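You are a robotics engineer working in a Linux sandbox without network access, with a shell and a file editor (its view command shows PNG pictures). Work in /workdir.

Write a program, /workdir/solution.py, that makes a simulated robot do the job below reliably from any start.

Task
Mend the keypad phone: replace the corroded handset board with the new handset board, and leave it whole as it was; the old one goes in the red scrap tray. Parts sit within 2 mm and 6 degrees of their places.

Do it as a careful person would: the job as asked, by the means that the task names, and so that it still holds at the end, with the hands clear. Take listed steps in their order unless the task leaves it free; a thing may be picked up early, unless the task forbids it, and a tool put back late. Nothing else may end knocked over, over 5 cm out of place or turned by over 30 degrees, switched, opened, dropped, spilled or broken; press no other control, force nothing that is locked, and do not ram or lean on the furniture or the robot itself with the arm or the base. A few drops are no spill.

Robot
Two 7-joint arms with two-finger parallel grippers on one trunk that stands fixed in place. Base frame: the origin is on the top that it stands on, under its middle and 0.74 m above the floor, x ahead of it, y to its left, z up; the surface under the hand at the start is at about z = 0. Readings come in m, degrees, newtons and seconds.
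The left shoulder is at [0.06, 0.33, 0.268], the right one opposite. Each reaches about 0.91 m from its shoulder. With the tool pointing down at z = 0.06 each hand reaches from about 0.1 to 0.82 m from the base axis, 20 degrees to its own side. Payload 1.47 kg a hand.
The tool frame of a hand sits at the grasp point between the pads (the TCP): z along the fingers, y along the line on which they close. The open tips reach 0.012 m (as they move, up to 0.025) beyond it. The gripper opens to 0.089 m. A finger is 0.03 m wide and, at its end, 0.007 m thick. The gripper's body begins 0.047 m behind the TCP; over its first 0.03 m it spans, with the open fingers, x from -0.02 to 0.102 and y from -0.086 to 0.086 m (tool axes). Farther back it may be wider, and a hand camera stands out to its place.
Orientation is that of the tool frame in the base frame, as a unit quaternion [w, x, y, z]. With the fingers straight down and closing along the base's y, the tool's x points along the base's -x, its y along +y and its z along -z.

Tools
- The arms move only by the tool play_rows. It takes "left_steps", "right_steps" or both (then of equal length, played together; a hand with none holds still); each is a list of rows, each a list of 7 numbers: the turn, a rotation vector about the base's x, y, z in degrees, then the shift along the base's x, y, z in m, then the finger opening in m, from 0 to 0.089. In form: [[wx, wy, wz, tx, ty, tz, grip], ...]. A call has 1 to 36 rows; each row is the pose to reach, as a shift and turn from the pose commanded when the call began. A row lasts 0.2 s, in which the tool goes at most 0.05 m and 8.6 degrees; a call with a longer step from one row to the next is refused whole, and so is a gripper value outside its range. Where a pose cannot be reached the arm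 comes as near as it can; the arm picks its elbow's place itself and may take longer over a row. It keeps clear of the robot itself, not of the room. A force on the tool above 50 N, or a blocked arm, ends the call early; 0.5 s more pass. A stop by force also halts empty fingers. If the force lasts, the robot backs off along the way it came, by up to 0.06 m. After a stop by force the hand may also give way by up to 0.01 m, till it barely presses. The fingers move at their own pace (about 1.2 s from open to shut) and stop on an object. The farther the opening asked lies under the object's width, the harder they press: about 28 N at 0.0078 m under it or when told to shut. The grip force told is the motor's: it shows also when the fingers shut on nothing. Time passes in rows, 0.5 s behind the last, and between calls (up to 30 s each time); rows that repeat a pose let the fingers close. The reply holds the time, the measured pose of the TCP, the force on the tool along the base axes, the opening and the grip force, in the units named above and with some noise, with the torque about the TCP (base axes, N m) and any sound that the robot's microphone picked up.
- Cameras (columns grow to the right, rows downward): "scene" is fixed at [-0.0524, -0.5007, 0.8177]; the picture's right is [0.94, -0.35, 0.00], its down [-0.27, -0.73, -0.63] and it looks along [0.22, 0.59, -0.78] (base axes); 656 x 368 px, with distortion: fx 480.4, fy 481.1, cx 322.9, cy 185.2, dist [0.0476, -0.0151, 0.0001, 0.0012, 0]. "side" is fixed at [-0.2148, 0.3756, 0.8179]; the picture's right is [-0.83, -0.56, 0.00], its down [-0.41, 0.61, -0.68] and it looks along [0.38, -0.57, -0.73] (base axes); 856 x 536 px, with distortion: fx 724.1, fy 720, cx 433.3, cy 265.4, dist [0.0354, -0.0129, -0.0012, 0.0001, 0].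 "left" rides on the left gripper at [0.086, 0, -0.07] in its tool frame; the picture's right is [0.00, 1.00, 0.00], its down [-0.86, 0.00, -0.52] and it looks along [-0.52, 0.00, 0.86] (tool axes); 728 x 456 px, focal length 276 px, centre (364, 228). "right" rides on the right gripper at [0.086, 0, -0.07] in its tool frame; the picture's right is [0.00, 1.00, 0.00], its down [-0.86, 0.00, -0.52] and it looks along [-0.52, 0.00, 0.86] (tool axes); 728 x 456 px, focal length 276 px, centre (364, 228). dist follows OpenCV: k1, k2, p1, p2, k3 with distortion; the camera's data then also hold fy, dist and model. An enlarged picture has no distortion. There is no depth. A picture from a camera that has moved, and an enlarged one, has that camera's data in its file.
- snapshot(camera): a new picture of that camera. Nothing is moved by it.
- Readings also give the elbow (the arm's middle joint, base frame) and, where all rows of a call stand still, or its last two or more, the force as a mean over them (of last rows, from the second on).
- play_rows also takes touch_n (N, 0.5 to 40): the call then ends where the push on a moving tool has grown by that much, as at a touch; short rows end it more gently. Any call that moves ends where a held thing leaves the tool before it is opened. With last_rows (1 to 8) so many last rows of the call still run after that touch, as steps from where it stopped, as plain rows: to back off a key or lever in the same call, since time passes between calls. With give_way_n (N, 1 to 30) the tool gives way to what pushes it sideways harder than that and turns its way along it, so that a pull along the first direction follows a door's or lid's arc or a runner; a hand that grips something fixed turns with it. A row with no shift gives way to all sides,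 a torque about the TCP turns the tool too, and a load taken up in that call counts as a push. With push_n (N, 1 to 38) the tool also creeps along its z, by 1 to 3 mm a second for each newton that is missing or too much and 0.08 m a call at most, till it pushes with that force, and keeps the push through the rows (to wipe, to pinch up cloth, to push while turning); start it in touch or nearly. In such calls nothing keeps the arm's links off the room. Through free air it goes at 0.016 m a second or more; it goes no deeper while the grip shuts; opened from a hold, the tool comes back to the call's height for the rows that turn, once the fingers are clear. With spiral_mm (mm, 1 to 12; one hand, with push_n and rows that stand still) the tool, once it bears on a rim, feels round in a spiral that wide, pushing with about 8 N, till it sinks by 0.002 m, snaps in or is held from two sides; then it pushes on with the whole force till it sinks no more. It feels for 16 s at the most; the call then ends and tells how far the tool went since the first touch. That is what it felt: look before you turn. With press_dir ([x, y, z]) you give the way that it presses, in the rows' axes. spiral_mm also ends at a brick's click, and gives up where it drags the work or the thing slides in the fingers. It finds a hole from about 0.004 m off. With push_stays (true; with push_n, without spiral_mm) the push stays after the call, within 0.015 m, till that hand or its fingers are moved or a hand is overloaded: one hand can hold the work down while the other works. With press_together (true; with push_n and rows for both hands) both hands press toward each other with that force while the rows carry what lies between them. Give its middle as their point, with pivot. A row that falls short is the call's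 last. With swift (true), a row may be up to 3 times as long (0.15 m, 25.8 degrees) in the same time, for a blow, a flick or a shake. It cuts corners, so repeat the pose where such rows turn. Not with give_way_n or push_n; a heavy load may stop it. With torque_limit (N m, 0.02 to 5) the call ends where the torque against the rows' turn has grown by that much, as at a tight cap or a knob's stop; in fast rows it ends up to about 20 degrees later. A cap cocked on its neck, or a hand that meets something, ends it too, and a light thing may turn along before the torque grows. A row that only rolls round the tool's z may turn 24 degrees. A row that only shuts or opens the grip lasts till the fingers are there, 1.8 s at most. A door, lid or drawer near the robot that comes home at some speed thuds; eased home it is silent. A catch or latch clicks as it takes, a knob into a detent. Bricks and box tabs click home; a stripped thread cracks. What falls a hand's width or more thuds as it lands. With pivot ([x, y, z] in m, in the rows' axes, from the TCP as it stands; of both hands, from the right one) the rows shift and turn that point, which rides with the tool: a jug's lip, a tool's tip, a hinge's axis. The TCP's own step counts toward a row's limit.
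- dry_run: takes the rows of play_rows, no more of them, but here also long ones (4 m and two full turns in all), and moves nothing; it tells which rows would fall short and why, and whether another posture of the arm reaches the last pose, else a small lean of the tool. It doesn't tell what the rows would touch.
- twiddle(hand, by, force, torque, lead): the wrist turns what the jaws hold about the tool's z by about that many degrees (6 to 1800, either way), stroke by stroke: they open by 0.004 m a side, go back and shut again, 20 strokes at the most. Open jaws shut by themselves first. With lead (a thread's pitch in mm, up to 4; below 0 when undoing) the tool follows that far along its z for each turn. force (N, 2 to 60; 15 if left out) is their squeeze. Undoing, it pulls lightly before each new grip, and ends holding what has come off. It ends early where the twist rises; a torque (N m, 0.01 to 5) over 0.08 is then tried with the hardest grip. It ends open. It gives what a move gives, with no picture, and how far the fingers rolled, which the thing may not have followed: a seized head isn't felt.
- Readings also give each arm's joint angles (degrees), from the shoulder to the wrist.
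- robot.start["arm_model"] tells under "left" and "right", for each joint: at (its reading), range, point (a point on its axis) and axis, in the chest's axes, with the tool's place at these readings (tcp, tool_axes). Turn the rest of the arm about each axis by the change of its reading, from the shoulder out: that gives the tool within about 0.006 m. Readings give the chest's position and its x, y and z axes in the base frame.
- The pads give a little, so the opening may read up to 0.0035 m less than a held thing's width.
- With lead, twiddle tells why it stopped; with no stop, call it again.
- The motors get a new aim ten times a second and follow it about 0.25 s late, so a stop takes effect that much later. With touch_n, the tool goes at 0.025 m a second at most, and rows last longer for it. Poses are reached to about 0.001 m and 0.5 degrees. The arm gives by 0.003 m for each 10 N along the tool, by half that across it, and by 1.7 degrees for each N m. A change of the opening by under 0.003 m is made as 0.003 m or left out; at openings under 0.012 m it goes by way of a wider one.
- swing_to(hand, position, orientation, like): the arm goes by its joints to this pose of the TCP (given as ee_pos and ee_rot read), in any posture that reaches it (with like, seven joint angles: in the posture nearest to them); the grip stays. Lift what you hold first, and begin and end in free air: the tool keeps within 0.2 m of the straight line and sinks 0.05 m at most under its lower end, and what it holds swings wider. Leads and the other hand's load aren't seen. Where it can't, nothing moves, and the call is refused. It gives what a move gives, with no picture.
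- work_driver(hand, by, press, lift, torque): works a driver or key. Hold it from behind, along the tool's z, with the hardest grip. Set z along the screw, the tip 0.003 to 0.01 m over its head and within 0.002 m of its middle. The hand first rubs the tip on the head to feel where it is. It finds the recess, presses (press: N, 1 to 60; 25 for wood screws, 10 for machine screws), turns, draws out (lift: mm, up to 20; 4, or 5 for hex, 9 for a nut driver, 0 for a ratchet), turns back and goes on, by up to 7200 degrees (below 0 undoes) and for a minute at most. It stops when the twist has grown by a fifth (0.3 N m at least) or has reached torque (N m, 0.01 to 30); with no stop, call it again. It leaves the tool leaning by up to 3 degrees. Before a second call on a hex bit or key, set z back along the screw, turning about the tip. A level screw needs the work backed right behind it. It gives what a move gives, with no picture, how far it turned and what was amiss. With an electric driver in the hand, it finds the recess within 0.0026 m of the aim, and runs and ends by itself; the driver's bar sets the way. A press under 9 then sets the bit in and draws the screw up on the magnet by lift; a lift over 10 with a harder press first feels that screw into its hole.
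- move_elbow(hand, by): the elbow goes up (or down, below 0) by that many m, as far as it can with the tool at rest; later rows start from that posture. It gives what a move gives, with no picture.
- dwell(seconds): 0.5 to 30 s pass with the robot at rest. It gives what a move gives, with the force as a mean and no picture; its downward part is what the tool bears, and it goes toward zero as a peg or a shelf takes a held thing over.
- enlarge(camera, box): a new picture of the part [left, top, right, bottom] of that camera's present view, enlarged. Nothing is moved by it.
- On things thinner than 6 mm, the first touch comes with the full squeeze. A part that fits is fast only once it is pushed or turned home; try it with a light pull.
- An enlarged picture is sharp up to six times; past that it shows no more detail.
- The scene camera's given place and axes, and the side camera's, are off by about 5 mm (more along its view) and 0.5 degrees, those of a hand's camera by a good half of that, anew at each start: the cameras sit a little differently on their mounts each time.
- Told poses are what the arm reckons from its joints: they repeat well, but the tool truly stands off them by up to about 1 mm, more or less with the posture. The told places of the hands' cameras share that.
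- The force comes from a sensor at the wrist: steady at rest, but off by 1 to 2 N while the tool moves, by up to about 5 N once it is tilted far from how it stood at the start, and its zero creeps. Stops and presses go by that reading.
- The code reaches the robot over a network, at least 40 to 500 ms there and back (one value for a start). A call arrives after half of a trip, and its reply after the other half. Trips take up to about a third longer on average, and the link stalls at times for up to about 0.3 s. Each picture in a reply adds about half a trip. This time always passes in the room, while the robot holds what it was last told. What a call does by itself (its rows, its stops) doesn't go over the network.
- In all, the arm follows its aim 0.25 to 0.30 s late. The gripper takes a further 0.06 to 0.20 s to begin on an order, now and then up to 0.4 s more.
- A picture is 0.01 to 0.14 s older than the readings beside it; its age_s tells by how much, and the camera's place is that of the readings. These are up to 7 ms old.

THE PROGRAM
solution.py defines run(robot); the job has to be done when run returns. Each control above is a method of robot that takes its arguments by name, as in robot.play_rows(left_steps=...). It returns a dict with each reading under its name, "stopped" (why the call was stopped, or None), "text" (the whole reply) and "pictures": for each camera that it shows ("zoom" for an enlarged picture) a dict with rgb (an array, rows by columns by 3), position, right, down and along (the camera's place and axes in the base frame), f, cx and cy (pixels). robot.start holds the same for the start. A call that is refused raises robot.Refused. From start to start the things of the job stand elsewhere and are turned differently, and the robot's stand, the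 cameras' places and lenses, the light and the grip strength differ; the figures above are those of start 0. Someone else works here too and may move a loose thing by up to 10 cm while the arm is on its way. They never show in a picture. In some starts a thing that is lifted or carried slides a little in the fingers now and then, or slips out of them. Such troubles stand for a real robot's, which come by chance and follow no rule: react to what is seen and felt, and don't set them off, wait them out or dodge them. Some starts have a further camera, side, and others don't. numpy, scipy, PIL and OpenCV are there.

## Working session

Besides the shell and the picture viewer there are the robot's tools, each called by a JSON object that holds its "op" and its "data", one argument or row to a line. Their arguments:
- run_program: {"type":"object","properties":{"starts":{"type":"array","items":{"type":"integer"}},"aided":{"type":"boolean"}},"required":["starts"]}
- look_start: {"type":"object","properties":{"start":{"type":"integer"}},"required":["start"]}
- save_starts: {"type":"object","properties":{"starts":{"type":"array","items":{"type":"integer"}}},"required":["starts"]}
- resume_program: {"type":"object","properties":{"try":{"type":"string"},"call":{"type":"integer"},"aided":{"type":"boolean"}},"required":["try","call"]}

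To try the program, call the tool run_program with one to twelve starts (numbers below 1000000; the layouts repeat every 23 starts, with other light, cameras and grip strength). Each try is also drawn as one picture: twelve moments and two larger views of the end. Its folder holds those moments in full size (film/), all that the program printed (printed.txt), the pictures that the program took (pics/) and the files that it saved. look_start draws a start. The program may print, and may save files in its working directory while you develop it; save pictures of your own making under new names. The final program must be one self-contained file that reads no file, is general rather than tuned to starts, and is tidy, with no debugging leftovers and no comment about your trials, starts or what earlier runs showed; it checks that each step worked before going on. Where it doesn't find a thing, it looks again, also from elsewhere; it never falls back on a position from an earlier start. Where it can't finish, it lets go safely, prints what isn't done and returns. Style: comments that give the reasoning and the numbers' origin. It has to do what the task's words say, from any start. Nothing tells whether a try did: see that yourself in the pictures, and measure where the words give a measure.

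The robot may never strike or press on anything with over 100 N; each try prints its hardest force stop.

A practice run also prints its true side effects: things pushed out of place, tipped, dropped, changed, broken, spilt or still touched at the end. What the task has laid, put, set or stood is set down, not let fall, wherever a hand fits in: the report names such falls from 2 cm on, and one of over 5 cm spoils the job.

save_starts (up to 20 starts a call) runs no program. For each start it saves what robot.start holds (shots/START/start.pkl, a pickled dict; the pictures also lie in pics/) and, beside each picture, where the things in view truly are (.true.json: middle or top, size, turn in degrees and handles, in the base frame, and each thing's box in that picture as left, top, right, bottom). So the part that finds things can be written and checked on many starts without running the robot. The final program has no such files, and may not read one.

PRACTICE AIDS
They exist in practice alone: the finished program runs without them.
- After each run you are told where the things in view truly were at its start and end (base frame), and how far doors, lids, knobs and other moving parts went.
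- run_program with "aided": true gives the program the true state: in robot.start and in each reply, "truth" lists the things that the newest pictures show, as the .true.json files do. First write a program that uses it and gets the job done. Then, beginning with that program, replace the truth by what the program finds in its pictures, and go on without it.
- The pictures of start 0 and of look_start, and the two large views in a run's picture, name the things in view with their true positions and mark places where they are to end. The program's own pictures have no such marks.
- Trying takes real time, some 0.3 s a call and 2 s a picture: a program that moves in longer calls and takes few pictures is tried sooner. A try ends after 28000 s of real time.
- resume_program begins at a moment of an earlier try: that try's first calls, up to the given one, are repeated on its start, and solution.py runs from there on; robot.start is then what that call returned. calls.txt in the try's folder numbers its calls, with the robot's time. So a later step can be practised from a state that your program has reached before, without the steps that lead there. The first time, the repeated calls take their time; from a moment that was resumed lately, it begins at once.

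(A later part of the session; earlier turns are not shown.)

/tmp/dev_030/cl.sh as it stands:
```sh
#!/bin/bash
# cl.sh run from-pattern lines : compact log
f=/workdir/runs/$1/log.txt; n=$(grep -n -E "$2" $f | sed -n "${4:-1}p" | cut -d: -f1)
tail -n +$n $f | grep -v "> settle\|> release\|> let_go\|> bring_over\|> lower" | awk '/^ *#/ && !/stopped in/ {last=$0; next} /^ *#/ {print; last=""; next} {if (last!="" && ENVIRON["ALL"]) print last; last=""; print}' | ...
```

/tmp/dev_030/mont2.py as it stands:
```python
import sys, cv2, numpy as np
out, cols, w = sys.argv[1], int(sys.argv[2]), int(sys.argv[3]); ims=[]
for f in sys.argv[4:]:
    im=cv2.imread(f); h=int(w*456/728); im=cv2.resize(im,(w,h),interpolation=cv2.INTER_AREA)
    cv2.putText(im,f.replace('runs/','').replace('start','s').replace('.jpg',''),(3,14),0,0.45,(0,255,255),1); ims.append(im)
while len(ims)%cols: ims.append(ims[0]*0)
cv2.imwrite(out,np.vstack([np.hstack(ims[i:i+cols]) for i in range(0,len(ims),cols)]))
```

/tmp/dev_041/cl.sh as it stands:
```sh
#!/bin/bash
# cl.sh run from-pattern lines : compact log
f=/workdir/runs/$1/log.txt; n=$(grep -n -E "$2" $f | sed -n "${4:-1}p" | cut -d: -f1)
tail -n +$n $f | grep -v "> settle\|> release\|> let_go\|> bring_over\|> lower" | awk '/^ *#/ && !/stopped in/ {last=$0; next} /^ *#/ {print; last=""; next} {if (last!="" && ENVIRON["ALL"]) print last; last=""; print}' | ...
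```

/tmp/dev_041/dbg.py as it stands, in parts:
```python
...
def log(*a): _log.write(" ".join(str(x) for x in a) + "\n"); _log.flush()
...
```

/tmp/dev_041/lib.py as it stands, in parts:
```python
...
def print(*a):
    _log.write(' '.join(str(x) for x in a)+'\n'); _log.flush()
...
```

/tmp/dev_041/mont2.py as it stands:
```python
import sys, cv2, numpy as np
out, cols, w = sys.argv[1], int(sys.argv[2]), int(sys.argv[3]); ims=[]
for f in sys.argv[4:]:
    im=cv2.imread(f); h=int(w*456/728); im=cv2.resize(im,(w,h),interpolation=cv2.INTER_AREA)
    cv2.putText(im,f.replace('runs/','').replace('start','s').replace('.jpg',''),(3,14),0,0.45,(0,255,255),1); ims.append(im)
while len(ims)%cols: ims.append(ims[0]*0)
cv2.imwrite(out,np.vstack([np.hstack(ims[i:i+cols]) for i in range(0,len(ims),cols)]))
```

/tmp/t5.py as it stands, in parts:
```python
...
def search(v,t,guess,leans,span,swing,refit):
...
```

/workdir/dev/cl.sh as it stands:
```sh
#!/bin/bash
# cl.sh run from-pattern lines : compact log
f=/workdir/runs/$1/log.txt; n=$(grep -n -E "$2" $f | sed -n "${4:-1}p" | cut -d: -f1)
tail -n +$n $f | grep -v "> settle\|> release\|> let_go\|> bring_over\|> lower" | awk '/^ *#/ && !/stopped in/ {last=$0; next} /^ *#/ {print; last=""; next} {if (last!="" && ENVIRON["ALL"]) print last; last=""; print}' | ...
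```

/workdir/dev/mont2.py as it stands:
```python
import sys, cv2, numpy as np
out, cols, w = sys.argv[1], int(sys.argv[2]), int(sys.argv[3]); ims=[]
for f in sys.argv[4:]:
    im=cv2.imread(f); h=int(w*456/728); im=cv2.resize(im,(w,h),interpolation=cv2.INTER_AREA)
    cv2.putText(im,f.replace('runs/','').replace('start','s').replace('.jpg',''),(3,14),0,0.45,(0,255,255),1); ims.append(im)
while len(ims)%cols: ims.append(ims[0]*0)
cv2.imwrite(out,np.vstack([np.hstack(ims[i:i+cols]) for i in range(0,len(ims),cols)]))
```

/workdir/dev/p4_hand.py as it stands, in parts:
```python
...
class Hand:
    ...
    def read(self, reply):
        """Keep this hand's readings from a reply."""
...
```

```bash
cd /workdir; cat > /tmp/sl.py <<'EOF'
import re,glob,numpy as np,collections
num=r'(-?[\d.]+)'
P=re.compile(r'grip \('+' '.join([num]*3)+r'\|'+' '.join([num]*3))
cnt=collections.Counter(); ev=collections.Counter()
for f in sorted(glob.glob('runs/02[0189]_*/log.txt')+glob.glob('runs/03[01]_*/log.txt')+glob.glob('runs/042_*/log.txt')):
    part=None; holds=[]; out=[]; F=0
    def flush(slip=False):
        global holds
        if part and (holds or slip):
            key=(part,where); cnt[key]+=1
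            h=np.array(holds) if holds else np.zeros((1,6))
            d=np.abs(h-h[0]).max(0)
            lim=(1.0,1.2,3) 
            if slip: out.append(f'{part[-7:]}/{where}:SLIP'); ev[key,'slip']+=1
            elif d[:2].max()>lim[0] or d[2]>lim[1] or d[3:].max()>lim[2]:
                out.append(f'{part[-7:]}/{where}:{np.round(d,1).tolist()}'); ev[key,'slide']+=1
        holds=[]
    for l in open(f):
        m=re.search(r'> clasp ([a-z ]+) \('+' '.join([num]*3),l)
        if m:
            flush(); part=m.group(1); where='out' if float(m.group(4))>22 else 'back'
        m=P.search(l)
        if m: holds.append([float(x) for x in m.groups()])
        if 'slipped' in l: flush(True); part=None
    flush()
    print(f[5:-8],*out)
for k in cnt: print(k,cnt[k],'slip',ev[k,'slip'],'slide',ev[k,'slide'])
EOF
python3 /tmp/sl.py | cut -c1-220
```

```text
020_start10
020_start11
020_start12
020_start5
020_start6
020_start7
020_start8
020_start9
021_start10
021_start11
021_start12
021_start5
021_start6
021_start7
021_start8
021_start9
028_start14 t cover/out:SLIP t cover/back:SLIP w board/back:SLIP
028_start15
028_start16
028_start17
028_start18
028_start19
028_start20
028_start21
028_start22 capsule/out:SLIP
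028_start23
028_start24
028_start25
029_start20
029_start25
029_start26
029_start27 d board/out:[1.1, 0.0, 0.4, 0.1, 0.0, 0.2]
029_start28 keypad/out:SLIP
029_start29
029_start30
029_start31 d board/out:[1.0, 0.1, 0.2, 0.0, 0.2, 0.2] d board/out:[1.1, 0.2, 0.3, 0.0, 0.1, 0.2]
030_start31
030_start32 t cover/out:SLIP w board/back:[1.3, 0.1, 1.6, 0.1, 3.3, 0.2]
030_start33 display/out:[1.0, 0.1, 1.6, 0.1, 2.4, 0.2]
030_start34 capsule/out:SLIP
030_start35 capsule/out:SLIP
030_start36 capsule/out:SLIP capsule/out:[1.2, 0.1, 0.1, 0.2, 3.8, 0.3] capsule/out:[1.2, 0.0, 0.0, 0.1, 3.7, 0.1] capsule/out:[1.4, 0.0, 0.1, 0.2, 4.3, 0.2] capsule/out:[1.2, 0.0, 0.1, 0.0, 3.8, 0.1] capsule/out:[1.2, 0
030_start37 capsule/out:[1.0, 0.1, 0.2, 0.1, 3.5, 0.1]
030_start38
030_start39 t cover/back:SLIP
030_start40
030_start41 keypad/out:SLIP
030_start42
031_start34
031_start35
042_start43 capsule/out:SLIP
042_start44 capsule/out:SLIP d board/out:[1.0, 0.3, 0.3, 0.1, 0.0, 0.5]
042_start45
042_start46 capsule/out:SLIP
042_start47
042_start48 w board/back:[1.1, 0.2, 1.1, 0.1, 2.7, 0.5]
042_start49
042_start50 capsule/out:SLIP
042_start51
042_start52 d board/out:[1.2, 0.1, 0.3, 0.0, 0.1, 0.0]
042_start53 capsule/out:SLIP w board/back:[1.5, 0.2, 1.4, 0.1, 3.8, 0.6]
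042_start54 capsule/out:SLIP d board/out:[1.1, 0.3, 0.4, 0.0, 0.0, 0.5]
('front cover', 'out') 46 slip 2 slide 0
('front cover', 'back') 43 slip 2 slide 0
('keypad', 'out') 47 slip 2 slide 0
('display', 'out') 54 slip 0 slide 1
('receiver capsule', 'out') 55 slip 10 slide 6
('corroded board', 'out') 49 slip 0 slide 6
('new board', 'back') 42 slip 1 slide 3
('receiver capsule', 'back') 44 slip 0 slide 0
('display', 'back') 41 slip 0 slide 0
('keypad', 'back') 44 slip 0 slide 0
('new board', 'out') 9 slip 0 slide 0
```

```bash
cd /workdir; grep -n "look.*new board\|look.*capsule" runs/042_start45/log.txt | cut -c1-110 | head -30
```

```text
178:    look v088 receiver capsule (239.13 0.03 27.40|0.23 0.06 -0.02) q 1.0 4
190:    look v092 receiver capsule (238.97 0.05 27.36|0.16 0.10 -0.05) q 1.0 4
196:    look v096 receiver capsule (239.09 -0.03 39.11|0.37 0.20 -0.04) q 0.91 4
201:    look v098 receiver capsule (206.38 184.48 39.13|-0.10 -0.19 0.07) q 0.93 4
217:    look v106 receiver capsule (205.49 184.42 7.25|0.03 0.41 -0.21) q 1.0 4
291:    look v147 new board (80.10 -123.67 15.02|-3.00 -0.46 -0.17) q 0.99 4
294:    look v149 new board (79.08 -123.17 14.92|-2.99 -0.32 -0.13) q 1.0 4
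304:    look v152 new board (79.13 -122.98 14.79|-3.00 -0.28 -0.11) q 0.92 4
310:    look v156 new board (78.95 -123.09 42.21|-3.02 -0.24 -0.49) q 0.85 4
316:    look v158 new board (189.75 -0.83 42.86|0.26 -0.60 0.02) q 0.89 4
321:    look v160 new board (190.08 -0.42 32.57|0.25 -0.63 0.04) q 0.88 4
333:    look v165 new board (190.33 -0.58 26.62|0.22 -0.30 -0.16) q 0.85 4
346:    look v171 receiver capsule (205.57 184.61 7.09|-0.12 0.13 -0.07) q 1.0 4
350:    look v173 new board (189.53 -0.21 26.25|0.32 0.04 -0.12) q 0.88 4
354:    look v175 receiver capsule (205.38 184.30 7.03|-0.13 -0.07 -0.03) q 1.0 4
363:    look v178 receiver capsule (205.64 184.43 7.13|-0.11 -0.07 -0.08) q 1.0 4
369:    look v182 receiver capsule (205.51 184.20 40.57|-0.19 0.11 -0.74) q 0.95 4
375:    look v184 receiver capsule (239.23 -0.06 41.54|0.40 -0.04 0.09) q 0.96 4
381:    look v187 receiver capsule (239.21 -0.09 33.28|0.40 -0.09 0.08) q 0.96 4
393:    look v192 receiver capsule (238.96 0.00 27.41|0.45 -0.25 -0.06) q 1.0 4
402:    look v196 new board (189.81 -0.05 26.20|0.30 0.03 -0.08) q 0.87 4
460:    look v225 new board (189.33 0.15 26.24|0.12 -0.09 -0.01) q 0.78 4
518:    look v253 receiver capsule (239.17 -0.14 27.36|0.40 0.28 -0.13) q 1.0 4
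```

```bash
cd /workdir; d=runs/042_start45; python3 dev/mont2.py /tmp/m.png 2 1456 $d/v088.jpg $d/v092.jpg $d/v173.jpg $d/v096.jpg
```

```text
(no output)
```

View /tmp/m.png

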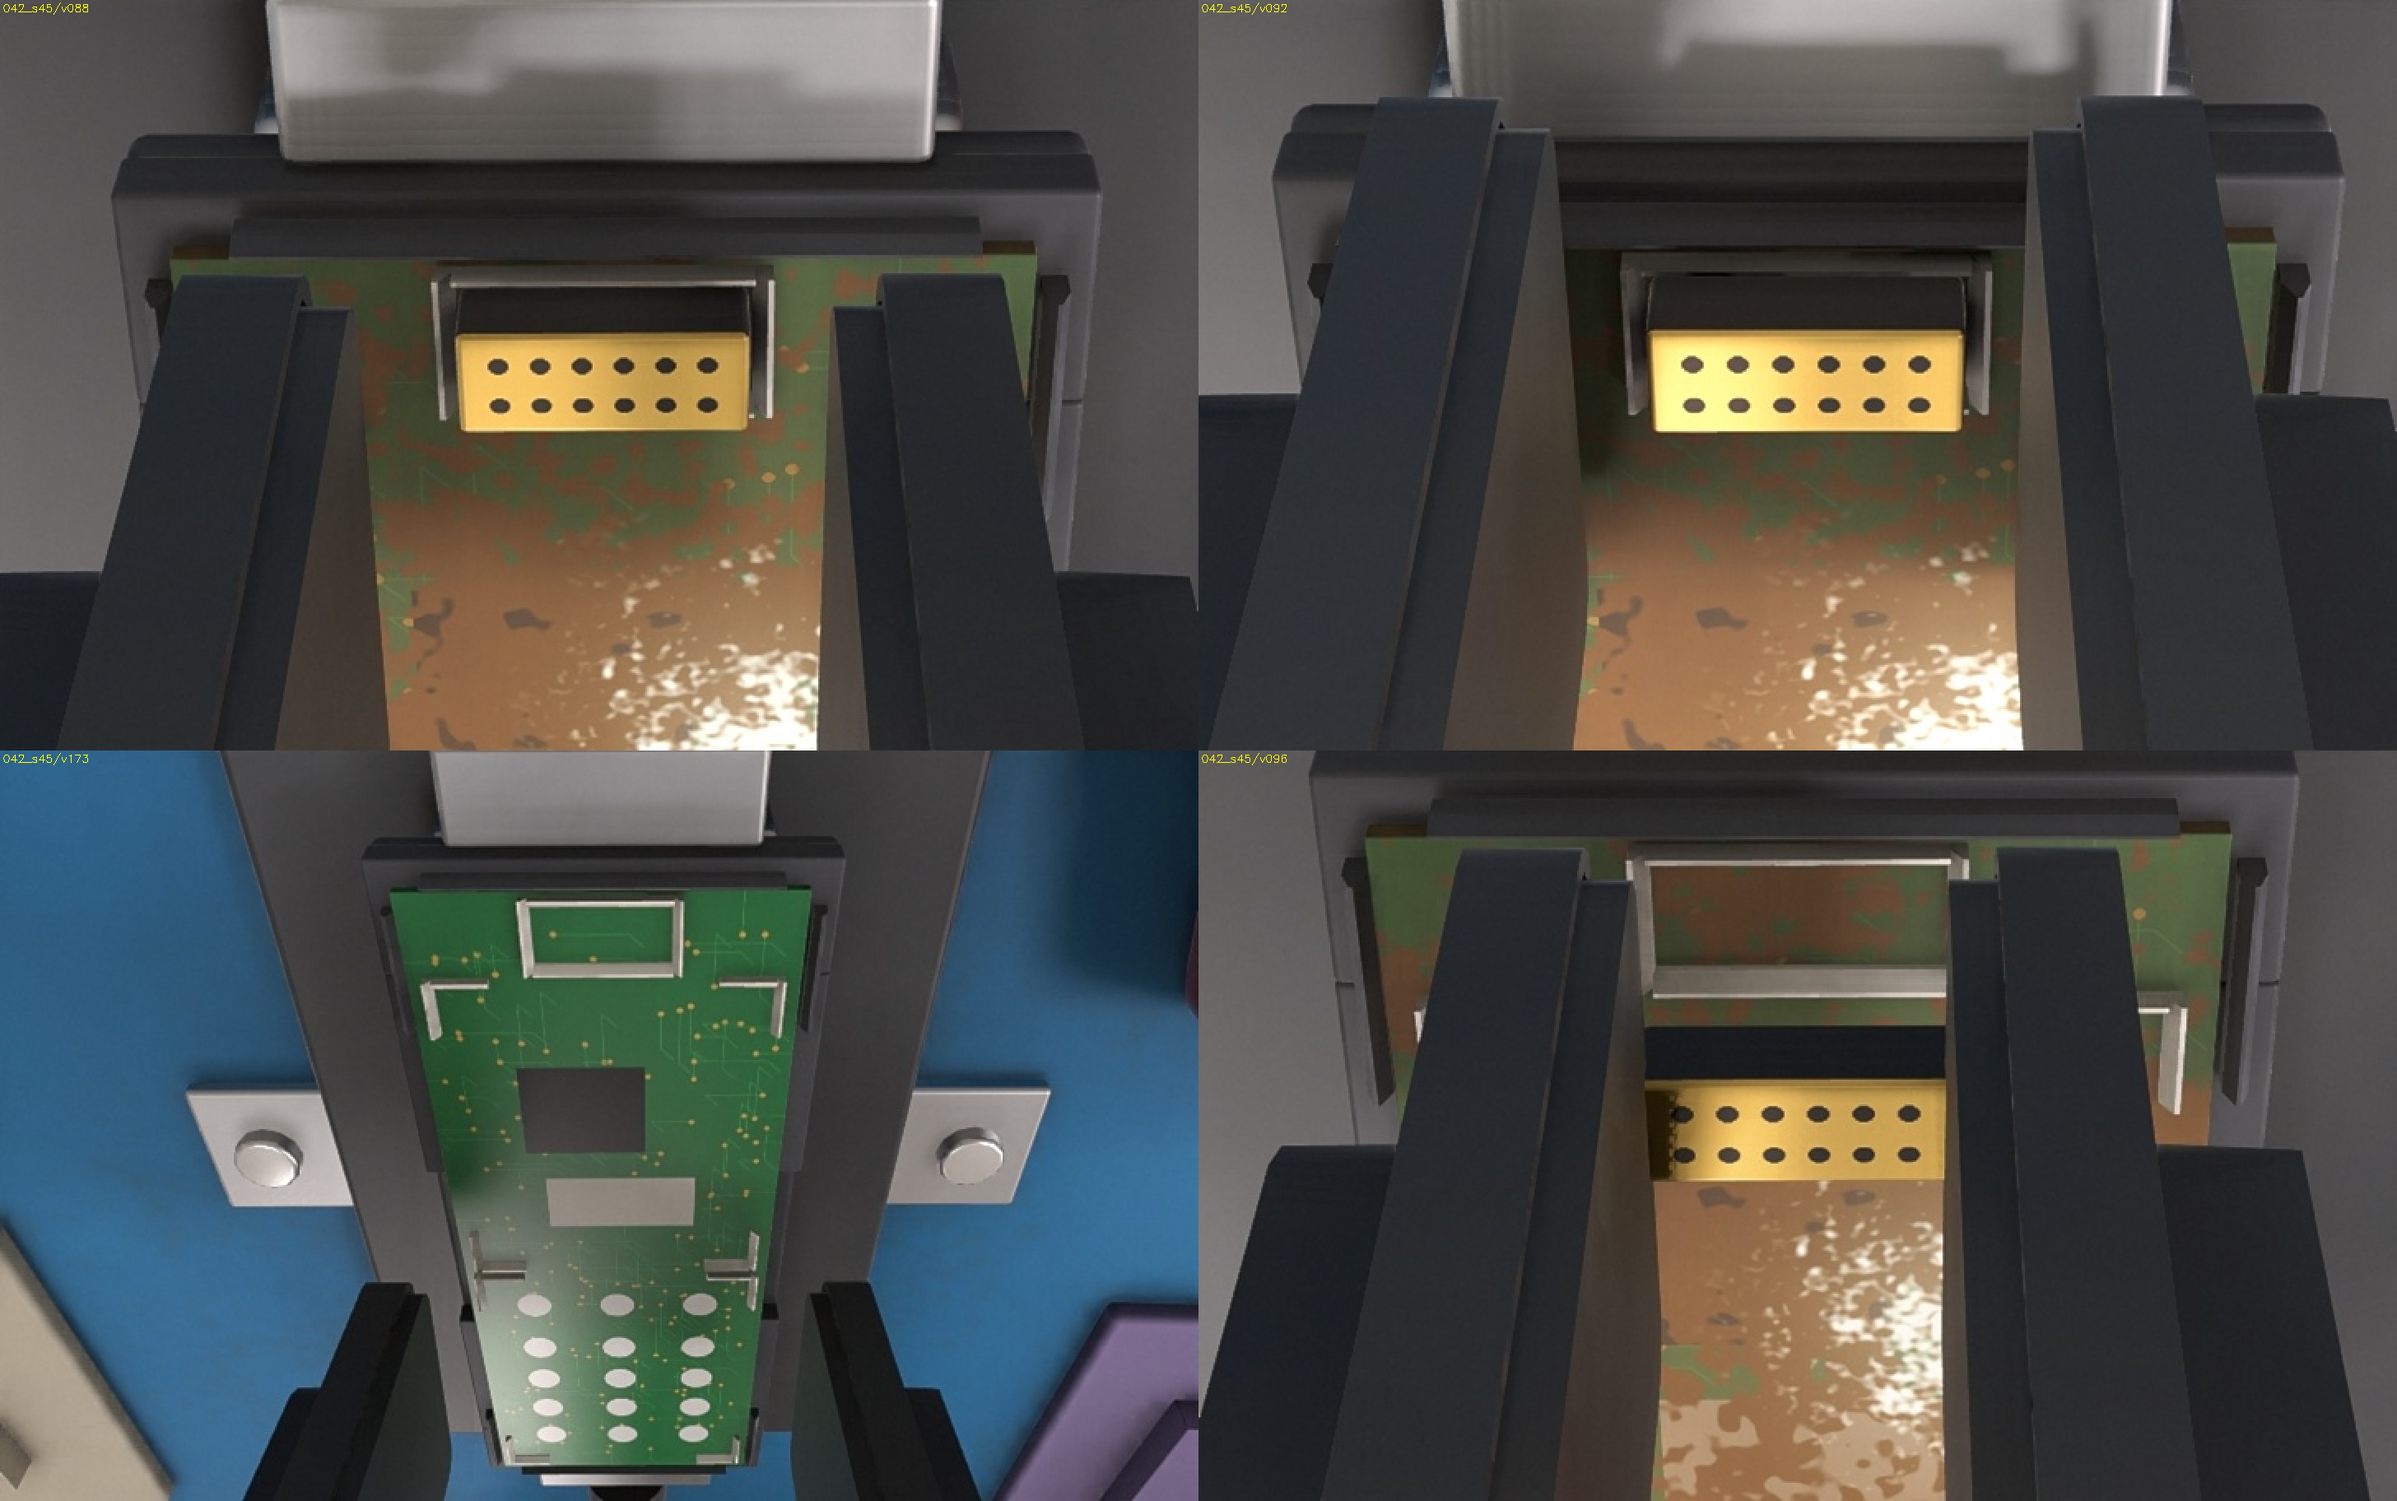

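```bash
cd /workdir; ALL=1 W=150 dev/cl.sh 042_start43 "capsule slipped" 120 1 | cut -c1-170 | tail -50; tail -12 runs/042_start43/log.txt | cut -c1-220
```

```text
PRINT Trying again: the capsule slipped out of the fingers.
#100 t184 r (209.8 154.1 73.5|0.4 -0.5 0.9) F [-0.1, 0.5, 0.1] w19.9 0.1  J [62, 19, 11, 120, -6, 40, 77]
> find cream rest 
#101 t186 r (173.1 183.4 190.4|-0.0 0.1 -0.1) F [-0.3, 0.4, 0.1] w16.0 0.1  J [64, 13, 14, 108, -4, 60, 80] m 0.3 1.2
v102 cream rest (183.7 183.4 3.9|0.2 0.5 -0.1) q 1.0 2
> find capsule 
#103 t189 r (209.3 154.2 75.9|0.0 0.0 0.1) F [-0.4, 0.5, 0.3] w19.9 0.0  J [61, 20, 12, 119, -6, 42, 77] m 10.1 4.7
v104 capsule None q 0.3 205
#107 t195 r (215.9 176.1 190.3|0.1 0.0 -0.0) F [-0.2, 0.4, 0.1] w16.0 0.1  J [60, 14, 14, 107, -4, 60, 75]
v108 capsule None q 0.3 205
#109 t206 r (215.8 176.0 190.3|0.1 -0.0 0.1) F [-0.2, 0.5, 0.1] w16.0 0.0  J [60, 14, 14, 107, -4, 60, 75]
v110 capsule None q 0.2 205
#111 t218 r (217.8 176.6 190.3|0.1 -0.0 0.1) F [-0.3, 0.4, 0.2] w16.0 0.0  J [60, 14, 14, 107, -4, 60, 75]
v112 capsule None q 0.2 205
#113 t228 r (217.5 174.9 189.3|0.1 -0.0 0.1) F [-0.3, 0.5, 0.1] w16.0 0.0  J [60, 14, 14, 107, -4, 60, 75]
v114 capsule None q 0.3 205
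#117 t243 r (206.4 120.1 189.2|0.1 0.0 -0.0) F [-0.3, 0.2, 0.5] w16.0 0.0  J [57, 3, 15, 120, -1, 57, 73]
v118 capsule (214.3 123.5 5.1|3.1 -0.5 36.0) q 0.9 139
#119 t251 r (213.5 123.7 66.4|3.5 -0.1 0.1) F [-0.2, 0.4, 0.3] w19.9 0.1  J [60, 16, 11, 126, -5, 38, 72] m 1.6 4.2
v120 capsule (216.0 123.7 9.2|2.6 -0.2 37.6) q 1.0 4
#121 t253 r (215.8 123.8 65.6|2.7 0.1 -0.1) F [-0.5, 0.4, 0.1] w19.9 0.1  J [60, 17, 11, 126, -5, 38, 72] m 0.6 0.5
v122 capsule (216.6 123.9 9.8|2.5 -0.0 37.8) q 0.9 4
> find cream rest 
#123 t255 r (173.5 183.4 191.0|0.2 0.3 0.1) F [-0.2, 0.5, 0.2] w16.0 0.0  J [64, 13, 14, 108, -3, 60, 80] m 0.0 0.9
v124 cream rest (183.6 183.4 3.7|0.2 0.5 -0.1) q 1.0 2
> overturned_at (216.6 123.9 9.8|2.5 -0.0 37.8) 
#125 t259 r (187.1 43.4 109.8|69.6 -0.2 0.2) F [-0.2, 0.5, 0.4] w16.0 0.0  J [56, -4, 15, 142, 2, 41, 0] spot
v126 None
> find capsule 
#127 t263 r (215.4 122.5 65.2|2.7 -0.2 -0.2) F [-0.1, 0.4, 0.4] w19.9 0.1  J [61, 16, 11, 126, -5, 38, 72] m 0.5 0.6
v128 capsule (216.3 124.1 9.8|2.5 -0.0 37.8) q 0.9 4 m 125.7 -12.0 m 64.4 9.4 m 125.4 -11.9 m 3.9 3.4 m 3.9 3.4 m 3.9 3.4 m 3.9 3.4 m 3.9 3.4 m 3.9 3.4 m 3.9 3.4 m 3.9 3.
> clasp capsule (216.3 124.1 9.8|2.5 -0.0 37.8) G(t90 c0 p12 w6 a0) 
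#131 t271 r (217.8 96.9 30.2|92.7 -25.7 -0.2) F [-0.2, 0.9, 1.1] w10.1 0.1 T5
PRINT the fingers do not get down round the capsule.
#134 t280 r (216.7 124.5 66.1|2.2 0.0 -0.1) F [-0.4, 0.5, 0.2] w19.9 0.1  J [64, 16, 7, 126, -3, 38, 71] m 0.3 -0.4
v135 capsule (216.6 124.1 9.4|2.5 0.2 37.8) q 0.9 4 m 0.3 -0.4 m 3.9 3.4
> clasp capsule (216.6 124.1 9.4|2.5 0.2 37.8) G(t90 c0 p-12 w6 a0) 
#139 t293 r (217.6 114.5 36.9|92.2 -49.6 0.4) F [-0.1, 2.5, 0.5] w10.1 0.1  J [77, 38, -26, 147, -45, -61, 13] m 1.7 -2.5
v140 capsule (218.1 124.9 6.6|2.5 -0.2 36.4) q 1.0 4 m 1.7 -2.5
#143 t300 r (216.3 134.3 66.1|92.4 -12.1 -0.0) F [-0.2, 0.6, 0.3] w5.9 26.2  J [97, 40, -43, 101, -134, -46, 118] m 17.3 22.6
v144 capsule (219.4 142.4 59.0|-10.2 -40.2 18.2) q 0.7 205 grip (3.8 -6.0 8.2|91.5 0.9 41.9)
> swing (230.0 0.0 350.0|0.0 0.0 180.0) 
#145 t305 r (216.0 133.6 350.9|92.4 -12.1 0.0) F [-0.2, 0.8, 0.3] w5.9 26.0  J [97, 34, -57, 61, -143, -88, 137]
PRINT Stopped: it found no way there; nothing moved. Not done: take off the capsule; scrap the corroded board; fit the new board; put back the receive
#160 t420 r (216.7 133.6 40.9|92.7 -12.1 0.1) F [-0.4, 0.5, 0.9] w5.9 26.3 T16
#162 t424 r (216.3 133.5 65.8|92.9 -12.1 0.1) F [-0.1, 0.7, 0.4] w10.9 0.0  J [98, 40, -45, 101, -132, -47, 116]
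> swing (330.0 -520.0 350.0|-90.0 0.0 180.0) 
#164 t432 r (329.7 -519.9 350.5|-90.0 0.0 -0.1) F [0.0, 0.5, 0.5] w10.9 0.0  J [25, -42, -40, 122, -25, 93, 82] J [24.9, -41.8, -39.6, 122.0, -25.2, 92.6, 82.1] END 431.6
      #157 t400 r (216.30 133.10 92.70|92.43 -12.10 0.15) F [-0.2, 0.7, 0.3] w5.9 25.9  J [100, 38, -47, 100, -134, -50, 120]
      #158 t408 r (216.10 133.90 70.40|92.43 -12.10 0.15) F [0.0, 0.8, 0.4] w5.9 26.6  J [98, 40, -45, 101, -132, -48, 118]
      #159 t416 r (215.70 133.70 48.20|92.40 -12.42 -0.34) F [-0.1, 0.7, 0.5] w5.9 26.2  J [97, 41, -43, 103, -130, -44, 115]
      #160 t420 r (216.70 133.60 40.90|92.76 -12.10 0.12) F [-0.4, 0.5, 0.9] w5.9 26.3 stopped in row 16 (right hand): the force on the tool changed by as much as was asked; the J [96, 42, -42, 102, -130, -44, 114]
 > release 
      #161 t421 r (216.70 133.60 40.80|92.76 -12.10 0.12) F [-0.2, 0.6, 0.5] w10.9 0.1  J [96, 42, -42, 102, -130, -44, 114]
      #162 t424 r (216.30 133.50 65.80|92.92 -12.10 0.10) F [-0.1, 0.7, 0.4] w10.9 0.0  J [98, 40, -45, 101, -132, -47, 116]
 > swing (330.00 -520.00 350.00|-90.00 0.00 180.00) 
      #163 t426 r (216.20 133.00 350.50|92.92 -12.10 0.10) F [-0.2, 0.8, 0.3] w10.9 0.0  J [98, 35, -59, 62, -142, -89, 136]
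      #164 t432 r (329.70 -519.90 350.50|-90.00 0.00 -0.16) F [0.0, 0.5, 0.5] w10.9 0.0  J [25, -42, -40, 122, -25, 93, 82]
    J [24.9, -41.8, -39.6, 122.0, -25.2, 92.6, 82.1]
END 431.6
```

```bash
cd /workdir; W=100 dev/cl.sh 042_start50 "capsule slipped" 200 1 | cut -c1-120 | head -70
```

```text
PRINT Trying again: the capsule slipped out of the fingers.
> find cream rest  m 0.3 0.2
v096 cream rest (185.3 184.7 5.5|-0.0 0.1 0.0) q 1.0 2
> find capsule  m 18.4 15.5
v098 capsule None q 0.2 205
v102 capsule None q 0.3 205
v104 capsule None q 0.2 205
v106 capsule None q 0.3 205
v108 capsule None q 0.3 205
v112 capsule None q 0.3 205
v114 capsule None q 0.3 205
v116 capsule None q 0.3 205
v118 capsule None q 0.3 205
v122 capsule None q 0.2 205
v124 capsule None q 0.3 205
v126 capsule None q 0.3 205
v128 capsule None q 0.3 205
v132 capsule None q 0.3 205
v134 capsule None q 0.2 205
v136 capsule None q 0.3 205
v138 capsule None q 0.2 205
v142 capsule None q 0.2 205
v144 capsule None q 0.2 205
v146 capsule None q 0.2 205
v148 capsule None q 0.2 205 m 19.0 16.1
v150 capsule None q 0.2 205
> find cream rest  m 0.5 0.0
v152 cream rest (185.5 185.2 5.4|-0.0 0.1 0.0) q 1.0 2
> overturned_at (229.6 64.1 10.0|63.4 0.0 0.0)  spot
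v162 None
> overturned_at (229.5 65.2 10.0|-41.6 0.0 0.0)  spot
v166 None
> find capsule  m 12.1 -4.6
v168 capsule None q 0.2 205
v172 capsule None q 0.3 205
v174 capsule None q 0.3 205
v176 capsule None q 0.4 205
v178 capsule None q 0.5 205
v182 capsule None q 0.3 205
v184 capsule None q 0.3 205
v186 capsule None q 0.2 205
v188 capsule None q 0.2 205
v192 capsule None q 0.3 205
v194 capsule None q 0.3 205
v196 capsule None q 0.3 205
v198 capsule None q 0.3 205
v202 capsule None q 0.2 205
v204 capsule None q 0.3 205
v206 capsule None q 0.3 205
v208 capsule None q 0.3 205
v212 capsule None q 0.2 205
v214 capsule None q 0.2 205
v216 capsule None q 0.3 205
v218 capsule None q 0.2 205
PRINT Stopped: the capsule is nowhere to be seen. Not done: take off the receiver capsule; scrap the
> swing (330.0 -520.0 350.0|-90.0 0.0 180.0)  J [24.6, -42.0, -39.4, 122.3, -25.2, 92.2, 82.2] END 707.9
```

```bash
cd /workdir; python3 dev/mont2.py /tmp/m.png 2 728 runs/042_start43/v122.jpg runs/042_start43/v126.jpg runs/042_start50/v162.jpg runs/042_start50/v166.jpg; W=110 dev/cl.sh 042_start44 "> seat \(21" 60 1 | cut -c1-150 | head -50
```

```text
> seat (210.5 -0.1 25.8|-0.2 0.0 0.0)  m 0.6 -0.1
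v215 display (210.3 -0.2 39.6|-0.4 0.2 -0.0) q 0.9 4 grip (-1.7 0.1 26.5|0.2 7.2 -0.4) m 0.2 0.0
v218 display (210.5 0.3 31.9|-0.3 -0.1 0.1) q 1.0 4 grip (-1.6 0.1 26.5|0.2 7.2 -0.3) m 0.4 0.2
#219 t386 r (208.7 0.6 53.4|-0.1 7.2 -0.2) F [-0.6, 0.2, 0.8] w35.9 27.5 T11 m 0.7 1.1
> find display  m 0.1 0.0
v223 display (210.5 0.5 26.7|-0.3 -0.3 0.2) q 1.0 4 m 0.7 1.1 m 0.7 0.0
v225 new board (189.3 0.0 25.9|-0.2 -0.2 0.1) q 0.7 4
> find display  m 0.1 -0.1
v227 display (210.5 0.4 26.6|-0.3 -0.3 0.1) q 1.0 4 m 0.6 0.9 m 0.0 0.1
> clasp display (210.5 0.4 26.6|-0.3 0.0 0.0) G(t0 c10 p7 w36 a0) 
#234 t408 r (208.6 0.3 52.5|-0.4 7.0 0.0) F [-0.4, 0.2, 0.5] w40.5 0.1 T14 m 0.0 0.4
v235 display (210.5 0.3 26.9|-0.3 -0.3 0.1) q 1.0 4 m 0.0 0.4 m 0.7 0.5
v239 display (209.7 -0.1 39.4|-0.0 -0.3 0.3) q 0.9 4 grip (-1.5 0.1 26.4|-0.0 7.2 -0.2)
> seat (210.9 -0.0 25.8|-0.2 0.0 0.0)  m 0.1 -0.1
v241 display (211.9 0.6 40.1|-0.5 -0.0 0.0) q 0.9 4 grip (-1.5 0.1 26.4|-0.0 7.2 -0.3) m 0.2 0.2
v244 display (210.5 0.0 32.0|-0.0 0.0 -0.0) q 0.9 4 grip (-1.5 0.1 26.4|-0.0 7.2 -0.2) m 0.4 0.2
#245 t422 r (209.2 0.2 53.4|-0.5 7.4 -0.2) F [-0.7, 0.0, 1.4] w35.9 27.6 T11 m 0.3 1.2 m 0.1 -0.0
v247 display (210.8 0.0 33.5|-0.5 0.0 -0.0) q 0.9 4 grip (-1.5 0.1 26.4|-0.0 7.2 -0.3) m 0.1 -0.2
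v249 display (210.8 0.1 31.1|-0.0 0.0 -0.0) q 0.9 4 grip (-1.5 0.1 26.4|-0.0 7.2 -0.2) m 0.3 -0.5
#250 t428 r (209.4 -0.1 53.5|-0.1 7.4 -0.3) F [-0.3, 0.3, 0.8] w35.9 26.6 T9 m 0.2 1.3 m 0.0 -0.2
v252 display (210.8 -0.3 32.7|-0.0 0.0 0.0) q 0.9 4 grip (-1.5 0.1 26.4|-0.0 7.2 -0.3) m 0.1 -0.3
v254 display (211.2 -0.3 32.3|-0.3 -0.0 -0.1) q 0.9 4 grip (-1.5 0.1 26.4|-0.0 7.2 -0.3) m 0.5 0.6
#255 t434 r (209.5 -0.2 53.5|-0.3 7.2 -0.3) F [-0.6, 0.2, 1.2] w35.9 26.9 T11 m 0.4 1.3 m 0.1 -0.0
v257 display (211.2 -0.3 32.5|-0.3 -0.0 -0.1) q 0.9 4 grip (-1.5 0.1 26.4|-0.0 7.2 -0.2)
```

View /tmp/m.png

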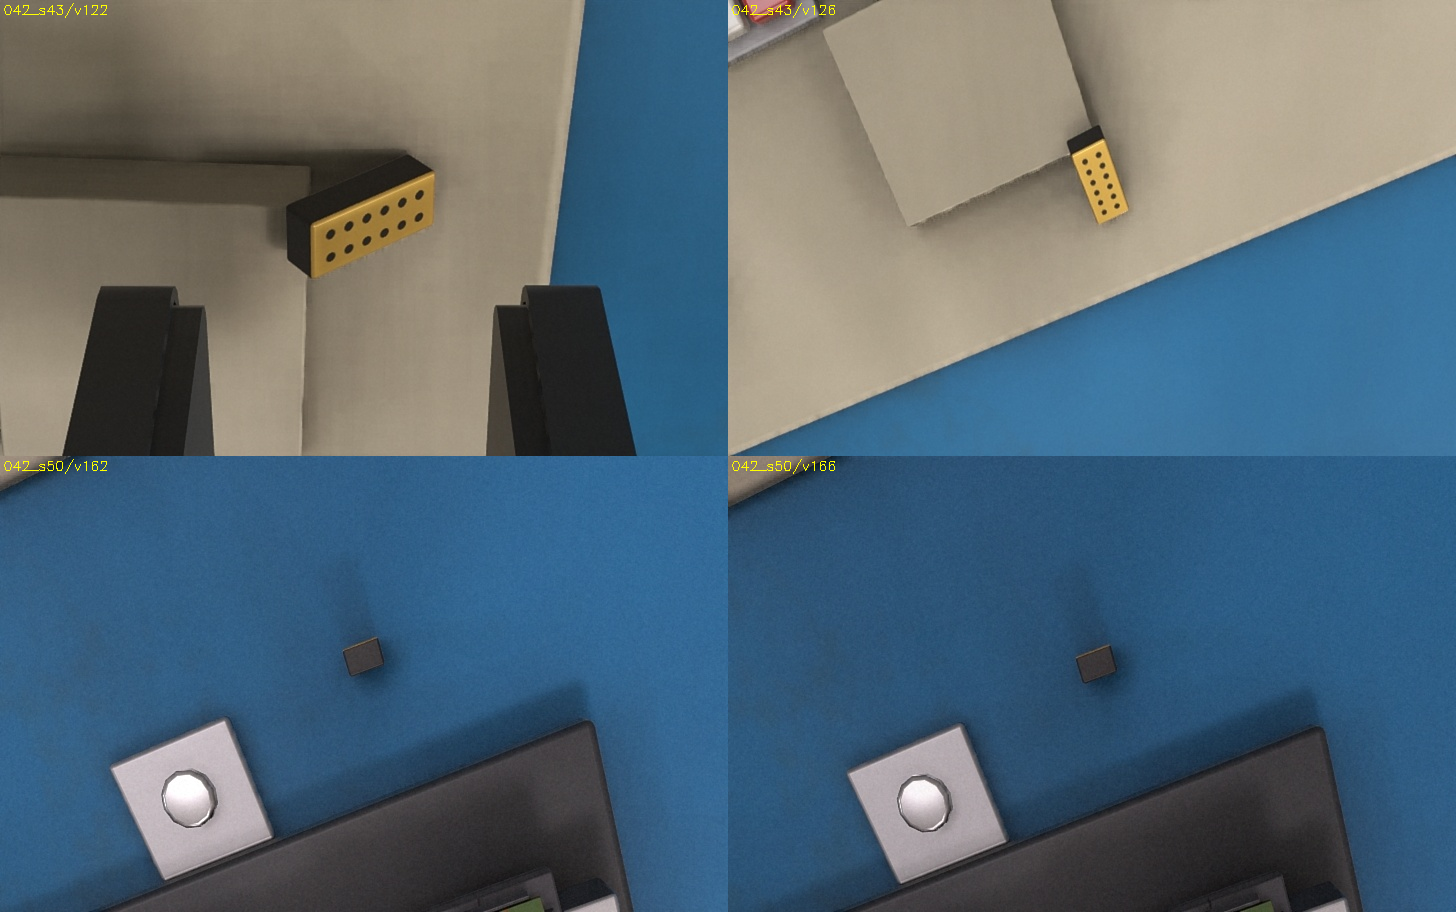

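```bash
cd /workdir; cat > /tmp/z1.py <<'EOF'
import re,glob,numpy as np
num=r'(-?[\d.]+)'
L=re.compile(r'look v\d+ ([a-z ]+) \('+' '.join([num]*3)+r'\|'+' '.join([num]*3))
rows={k:[] for k in ('keypad','display','receiver capsule')}
for f in sorted(glob.glob('runs/03[01]_*/log.txt')+glob.glob('runs/042_*/log.txt')):
    first={}; last=None; board=None; seat=None; post={}; cur=None; lines=open(f).read().split('\n'); bz={}; felt={}
    for i,l in enumerate(lines):
        m=L.search(l)
        if m:
            name=m.group(1); v=[float(x) for x in m.groups()[1:]]; last=name,v
            if name=='new board': board=v
            if cur==name and name not in post and released: post[name]=v[2]
        m=re.search(r'> clasp ([a-z ]+) \('+' '.join([num]*3),l)
        if m: first.setdefault(m.group(1),float(m.group(4)))
        m=re.search(r'> seat \('+' '.join([num]*3),l)
        if m: cur=last[0]; released=False; bz.setdefault(cur,board[2] if board else np.nan)
        if '> release' in l: released=True
    for k in rows:
        if k in post: rows[k].append((first['front cover'],first[k],bz[k],post[k]))
for k,r in rows.items():
    r=np.array(r); c,p,b,q=r.T
    print(k,len(r),'mean',r.mean(0).round(2),'sd',r.std(0).round(2))
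    for n,e in (('own',p),('cover',c+1),('board',b+1),('own+cover',(p+c+1)/2),('own+board',(p+b+1)/2),('all',(p+b+c+2)/3),('max',np.maximum(p,b+1))):
        d=q-e; print('   %-10s mean %.2f sd %.2f min %.2f max %.2f'%(n,d.mean(),d.std(),d.min(),d.max()))
EOF
python3 /tmp/z1.py; W=110 dev/cl.sh 042_start44 "> find display" 14 1
```

```text
keypad 22 mean [26.01 26.78 25.96 26.92] sd [0.4  0.41 0.29 0.46]
   own        mean 0.14 sd 0.27 min -0.26 max 0.95
   cover      mean -0.08 sd 0.28 min -0.47 max 0.78
   board      mean -0.04 sd 0.30 min -0.64 max 0.68
   own+cover  mean 0.03 sd 0.25 min -0.36 max 0.87
   own+board  mean 0.05 sd 0.27 min -0.34 max 0.82
   all        mean 0.01 sd 0.25 min -0.36 max 0.80
   max        mean -0.05 sd 0.29 min -0.64 max 0.68
display 22 mean [26.01 26.62 25.99 26.82] sd [0.4  0.44 0.36 0.35]
   own        mean 0.20 sd 0.22 min -0.15 max 0.94
   cover      mean -0.19 sd 0.22 min -0.68 max 0.37
   board      mean -0.18 sd 0.16 min -0.52 max 0.15
   own+cover  mean 0.01 sd 0.18 min -0.33 max 0.39
   own+board  mean 0.01 sd 0.13 min -0.26 max 0.29
   all        mean -0.05 sd 0.14 min -0.30 max 0.21
   max        mean -0.18 sd 0.16 min -0.52 max 0.09
receiver capsule 22 mean [26.01 26.99 25.96 27.04] sd [0.4  0.45 0.36 0.38]
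   own        mean 0.05 sd 0.37 min -0.37 max 1.11
   cover      mean 0.03 sd 0.38 min -0.32 max 1.16
   board      mean 0.08 sd 0.29 min -0.31 max 1.08
   own+cover  mean 0.04 sd 0.36 min -0.28 max 1.11
   own+board  mean 0.06 sd 0.31 min -0.26 max 1.07
   all        mean 0.05 sd 0.33 min -0.21 max 1.10
   max        mean -0.02 sd 0.32 min -0.37 max 1.06
> find display  m 0.4 -1.3
v064 display (210.5 -0.1 25.8|-0.1 -0.2 0.3) q 1.0 4 m 0.4 -1.3 m 185.5 19.6 m 0.0 0.0 m 0.0 0.1
> clasp display (210.5 -0.1 25.8|-0.1 0.0 0.0) G(t0 c10 p7 w36 a0) 
#69 t128 r (208.6 -0.3 52.3|-0.4 7.0 0.2) F [-0.3, 0.2, 0.5] w40.5 1.0 T13 m 0.1 1.2
v070 display (210.4 -0.2 26.8|-0.0 -0.3 0.2) q 0.9 4 m 0.1 1.2 m 0.3 1.4
v074 display (210.5 -0.6 38.6|-0.3 -0.2 -0.2) q 0.9 4
```

```bash
cd /workdir; python3 dev/mont2.py /tmp/m.png 2 728 runs/042_start43/v140.jpg runs/042_start43/v144.jpg; grep -n "#13[6-9]\|#14[0-5]" runs/042_start43/log.txt | cut -c1-150;  W=100 dev/cl.sh 042_start53 "capsule slipped" 400 1 | cut -c1-110 | grep -v None | head -60
```

```text
278:      #136 t285 r (217.00 109.90 66.10|92.20 -49.99 0.85) F [-0.1, 2.6, 0.3] w10.1 0.0  J [78, 31, -29, 149, -50, -58, 16]
279:      #137 t287 r (216.90 111.20 42.40|92.58 -50.23 0.22) F [-0.1, 2.7, 0.4] w10.1 0.1  J [77, 37, -27, 148, -45, -62, 13]
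281:      #138 t289 r (217.40 110.40 43.00|92.23 -49.69 0.40) F [-0.3, 2.5, 0.4] w10.1 0.1  J [77, 36, -27, 148, -46, -61, 14]
283:      #139 t293 r (217.60 114.50 36.90|92.23 -49.69 0.40) F [-0.1, 2.5, 0.5] w10.1 0.1  J [77, 38, -26, 147, -45, -61, 13]
287:      #141 t294 r (217.70 114.50 37.10|92.23 -49.69 0.40) F [0.3, 2.6, 1.1] w5.9 26.1  J [77, 37, -26, 147, -45, -61, 13]
288:      #142 t297 r (217.50 114.60 42.70|92.23 -49.69 0.40) F [-0.1, 2.4, 0.4] w5.9 26.0  J [77, 36, -26, 147, -46, -60, 14]
289:      #143 t300 r (216.30 134.30 66.10|92.45 -12.10 -0.01) F [-0.2, 0.6, 0.3] w5.9 26.2  J [97, 40, -43, 101, -134, -46, 118]
295:      #145 t305 r (216.00 133.60 350.90|92.44 -12.18 0.07) F [-0.2, 0.8, 0.3] w5.9 26.0  J [97, 34, -57, 61, -143, -88, 137]
PRINT Trying again: the capsule slipped out of the fingers.
> find cream rest  m 0.0 0.1
v100 cream rest (185.3 186.1 6.3|-0.0 -0.2 0.0) q 1.0 2
> find capsule  m 10.2 -15.1
> find cream rest  m 0.1 0.7
v156 cream rest (185.4 186.0 6.5|-0.0 -0.2 0.1) q 1.0 2
> overturned_at (280.6 5.9 10.0|11.3 0.0 0.0)  spot
v160 (280.9 3.5 10.0|12.5 0.0 0.0)
> roll (280.9 3.5 10.0|12.5 0.0 0.0) G(t0 c-6 p-1 w14 a0) (201.3 147.0 13.5|89.9 0.0 0.0) 
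#164 t494 r (289.4 5.3 27.8|12.5 -1.1 0.1) F [0.3, -0.4, 1.2] w22.1 0.1 T21
> touch_down (201.3 147.0 13.5|89.9 -65.0 0.0) 
#169 t509 r (201.3 127.8 40.9|89.2 -66.1 0.8) F [0.6, 0.3, 2.8] w13.9 18.9 T7 m 1.1 -0.7
v173 capsule (201.5 146.9 12.1|89.2 -13.7 0.6) q 0.9 4
> find cream rest  m 0.0 0.7
v175 cream rest (185.4 186.1 6.7|-0.0 -0.2 0.1) q 1.0 2
> overturned_at (201.5 146.9 12.1|89.2 -13.7 0.6)  spot
v177 (202.0 144.7 10.0|-90.0 0.0 0.0)
> roll (202.0 144.7 10.0|90.0 0.0 0.0) G(t0 c-6 p-1 w14 a0) (201.3 147.1 13.7|89.9 0.0 0.0) 
#181 t540 r (202.1 153.6 39.5|90.1 -1.1 -0.0) F [0.0, -0.2, 1.4] w22.1 0.1 T5
> touch_down (201.3 147.1 13.7|89.9 -65.0 0.0) 
#186 t552 r (201.2 128.2 40.7|90.3 -66.1 -0.4) F [0.5, 0.4, 2.8] w13.9 18.5 T7 m 2.6 -0.1
v190 capsule (201.9 144.6 13.6|89.6 0.0 0.1) q 1.0 4
> find capsule  m 2.7 0.0
v192 capsule (202.0 144.5 13.8|89.6 0.0 0.2) q 1.0 4 m 155.5 -13.4 m 49.8 7.5 m 155.1 -13.2 m 0.0 0.0
> clasp capsule (202.0 144.5 13.8|89.6 0.0 0.0) G(t0 c15 p0 w14 a0)  m 15.7 15.5
PRINT the capsule does not show between the fingers. m 0.1 -0.2
v199 capsule (202.0 144.4 13.6|89.6 0.0 0.0) q 1.0 4 m 0.1 -0.1 m 0.0 0.0
> clasp capsule (202.0 144.4 13.6|89.6 0.0 0.0) G(t0 c5 p12 w14 a0) 
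#204 t591 r (202.2 139.7 42.0|89.6 11.7 0.1) F [0.2, 0.1, 1.2] w19.2 0.0 T13 m 0.2 -0.0
v205 capsule (202.2 144.3 13.5|89.7 -0.0 0.1) q 0.9 4 m 0.2 -0.0 m 0.7 0.6
v209 capsule (202.6 144.3 38.3|89.7 -0.7 -2.5) q 0.9 4 grip (-3.7 -1.1 27.8|0.4 12.3 2.7) m 0.3 -0.1
v211 capsule (206.5 185.9 38.0|0.3 0.0 -0.1) q 0.9 4 grip (-3.7 -1.2 27.8|0.3 12.2 2.9)
> touch_down (206.3 186.1 6.3|-0.0 0.0 0.0) 
#213 t610 r (202.2 184.6 35.8|0.1 12.2 2.7) F [-0.3, -0.3, 1.5] w13.9 18.9 T21
> find cream rest  m 0.2 0.4
v217 cream rest (185.1 186.2 6.6|-0.0 -0.2 0.1) q 1.0 2
> find capsule  m 0.4 -0.9
v219 capsule (206.0 186.1 6.9|0.0 0.0 0.1) q 0.9 4 m 188.7 -20.2 m 0.2 0.3
> swing (330.0 -520.0 350.0|-90.0 0.0 180.0)  J [24.7, -42.2, -39.8, 122.2, -25.1, 92.4, 82.0]
> swing (230.0 0.0 350.0|0.0 0.0 180.0)  J [61.9, -20.6, 1.1, 117.5, 0.0, 83.2, 62.7]
> calibrate  cal
v226 (1.7 -0.5 -3.5|-0.2 0.1 0.0) (85.9 0.5 -69.9|90.1 -0.1 -31.0) [1.0, 1.0, 1.0]
> find red scrap tray 
v230 red scrap tray (256.1 -218.3 5.3|86.4 -0.0 -0.0) q 1.0 4 m 0.1 0.2
v232 red scrap tray (256.0 -218.1 5.5|-93.5 0.1 0.0) q 1.0 2
> find corroded board  m 1.1 -0.9
v234 corroded board (189.2 0.2 25.0|-0.1 -0.3 0.0) q 0.9 4 m 1.1 -0.9 m 304.1 19.8 m 0.0 0.0 m 0.0 0.3
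> clasp corroded board (189.2 0.2 25.0|-0.1 0.0 0.0) G(t0 c11 p12 w42 a0)  m 0.1 0.5
v238 corroded board (189.0 0.1 25.1|-0.1 -0.3 0.2) q 0.9 4 m 0.1 0.5 m 0.2 0.4
v242 corroded board (189.2 0.3 42.2|-0.1 -0.2 0.2) q 0.7 205 grip (1.3 0.1 23.2|-0.0 12.3 -0.1) m 1.5 0.8
v244 corroded board (256.1 -219.4 43.3|-93.2 -0.1 0.2) q 0.8 4 grip (0.6 0.1 23.1|-0.0 12.2 -0.2)
v245 tray's end (255.0 -219.8 4.7|-93.6 0.0 0.0) q 1.0 4
> touch_down (255.0 -219.8 4.7|-93.6 0.0 0.0) 
#247 t678 l (255.2 -219.9 31.8|-93.8 12.2 -0.3) F [0.2, 0.1, 0.9] w42.0 27.7 T17
v248 tray's end (255.4 -219.8 4.3|-93.6 0.0 -0.0) q 1.0 2
> find red scrap tray  m 0.4 0.1
v252 red scrap tray (256.4 -218.0 5.5|-93.5 0.1 0.0) q 1.0 2
> find corroded board  m 0.3 -3.2
v254 corroded board (255.3 -219.4 4.9|-93.8 -0.1 -0.0) q 1.0 4 m 304.8 -20.6 m 1.9 -0.4
> find new board 
```

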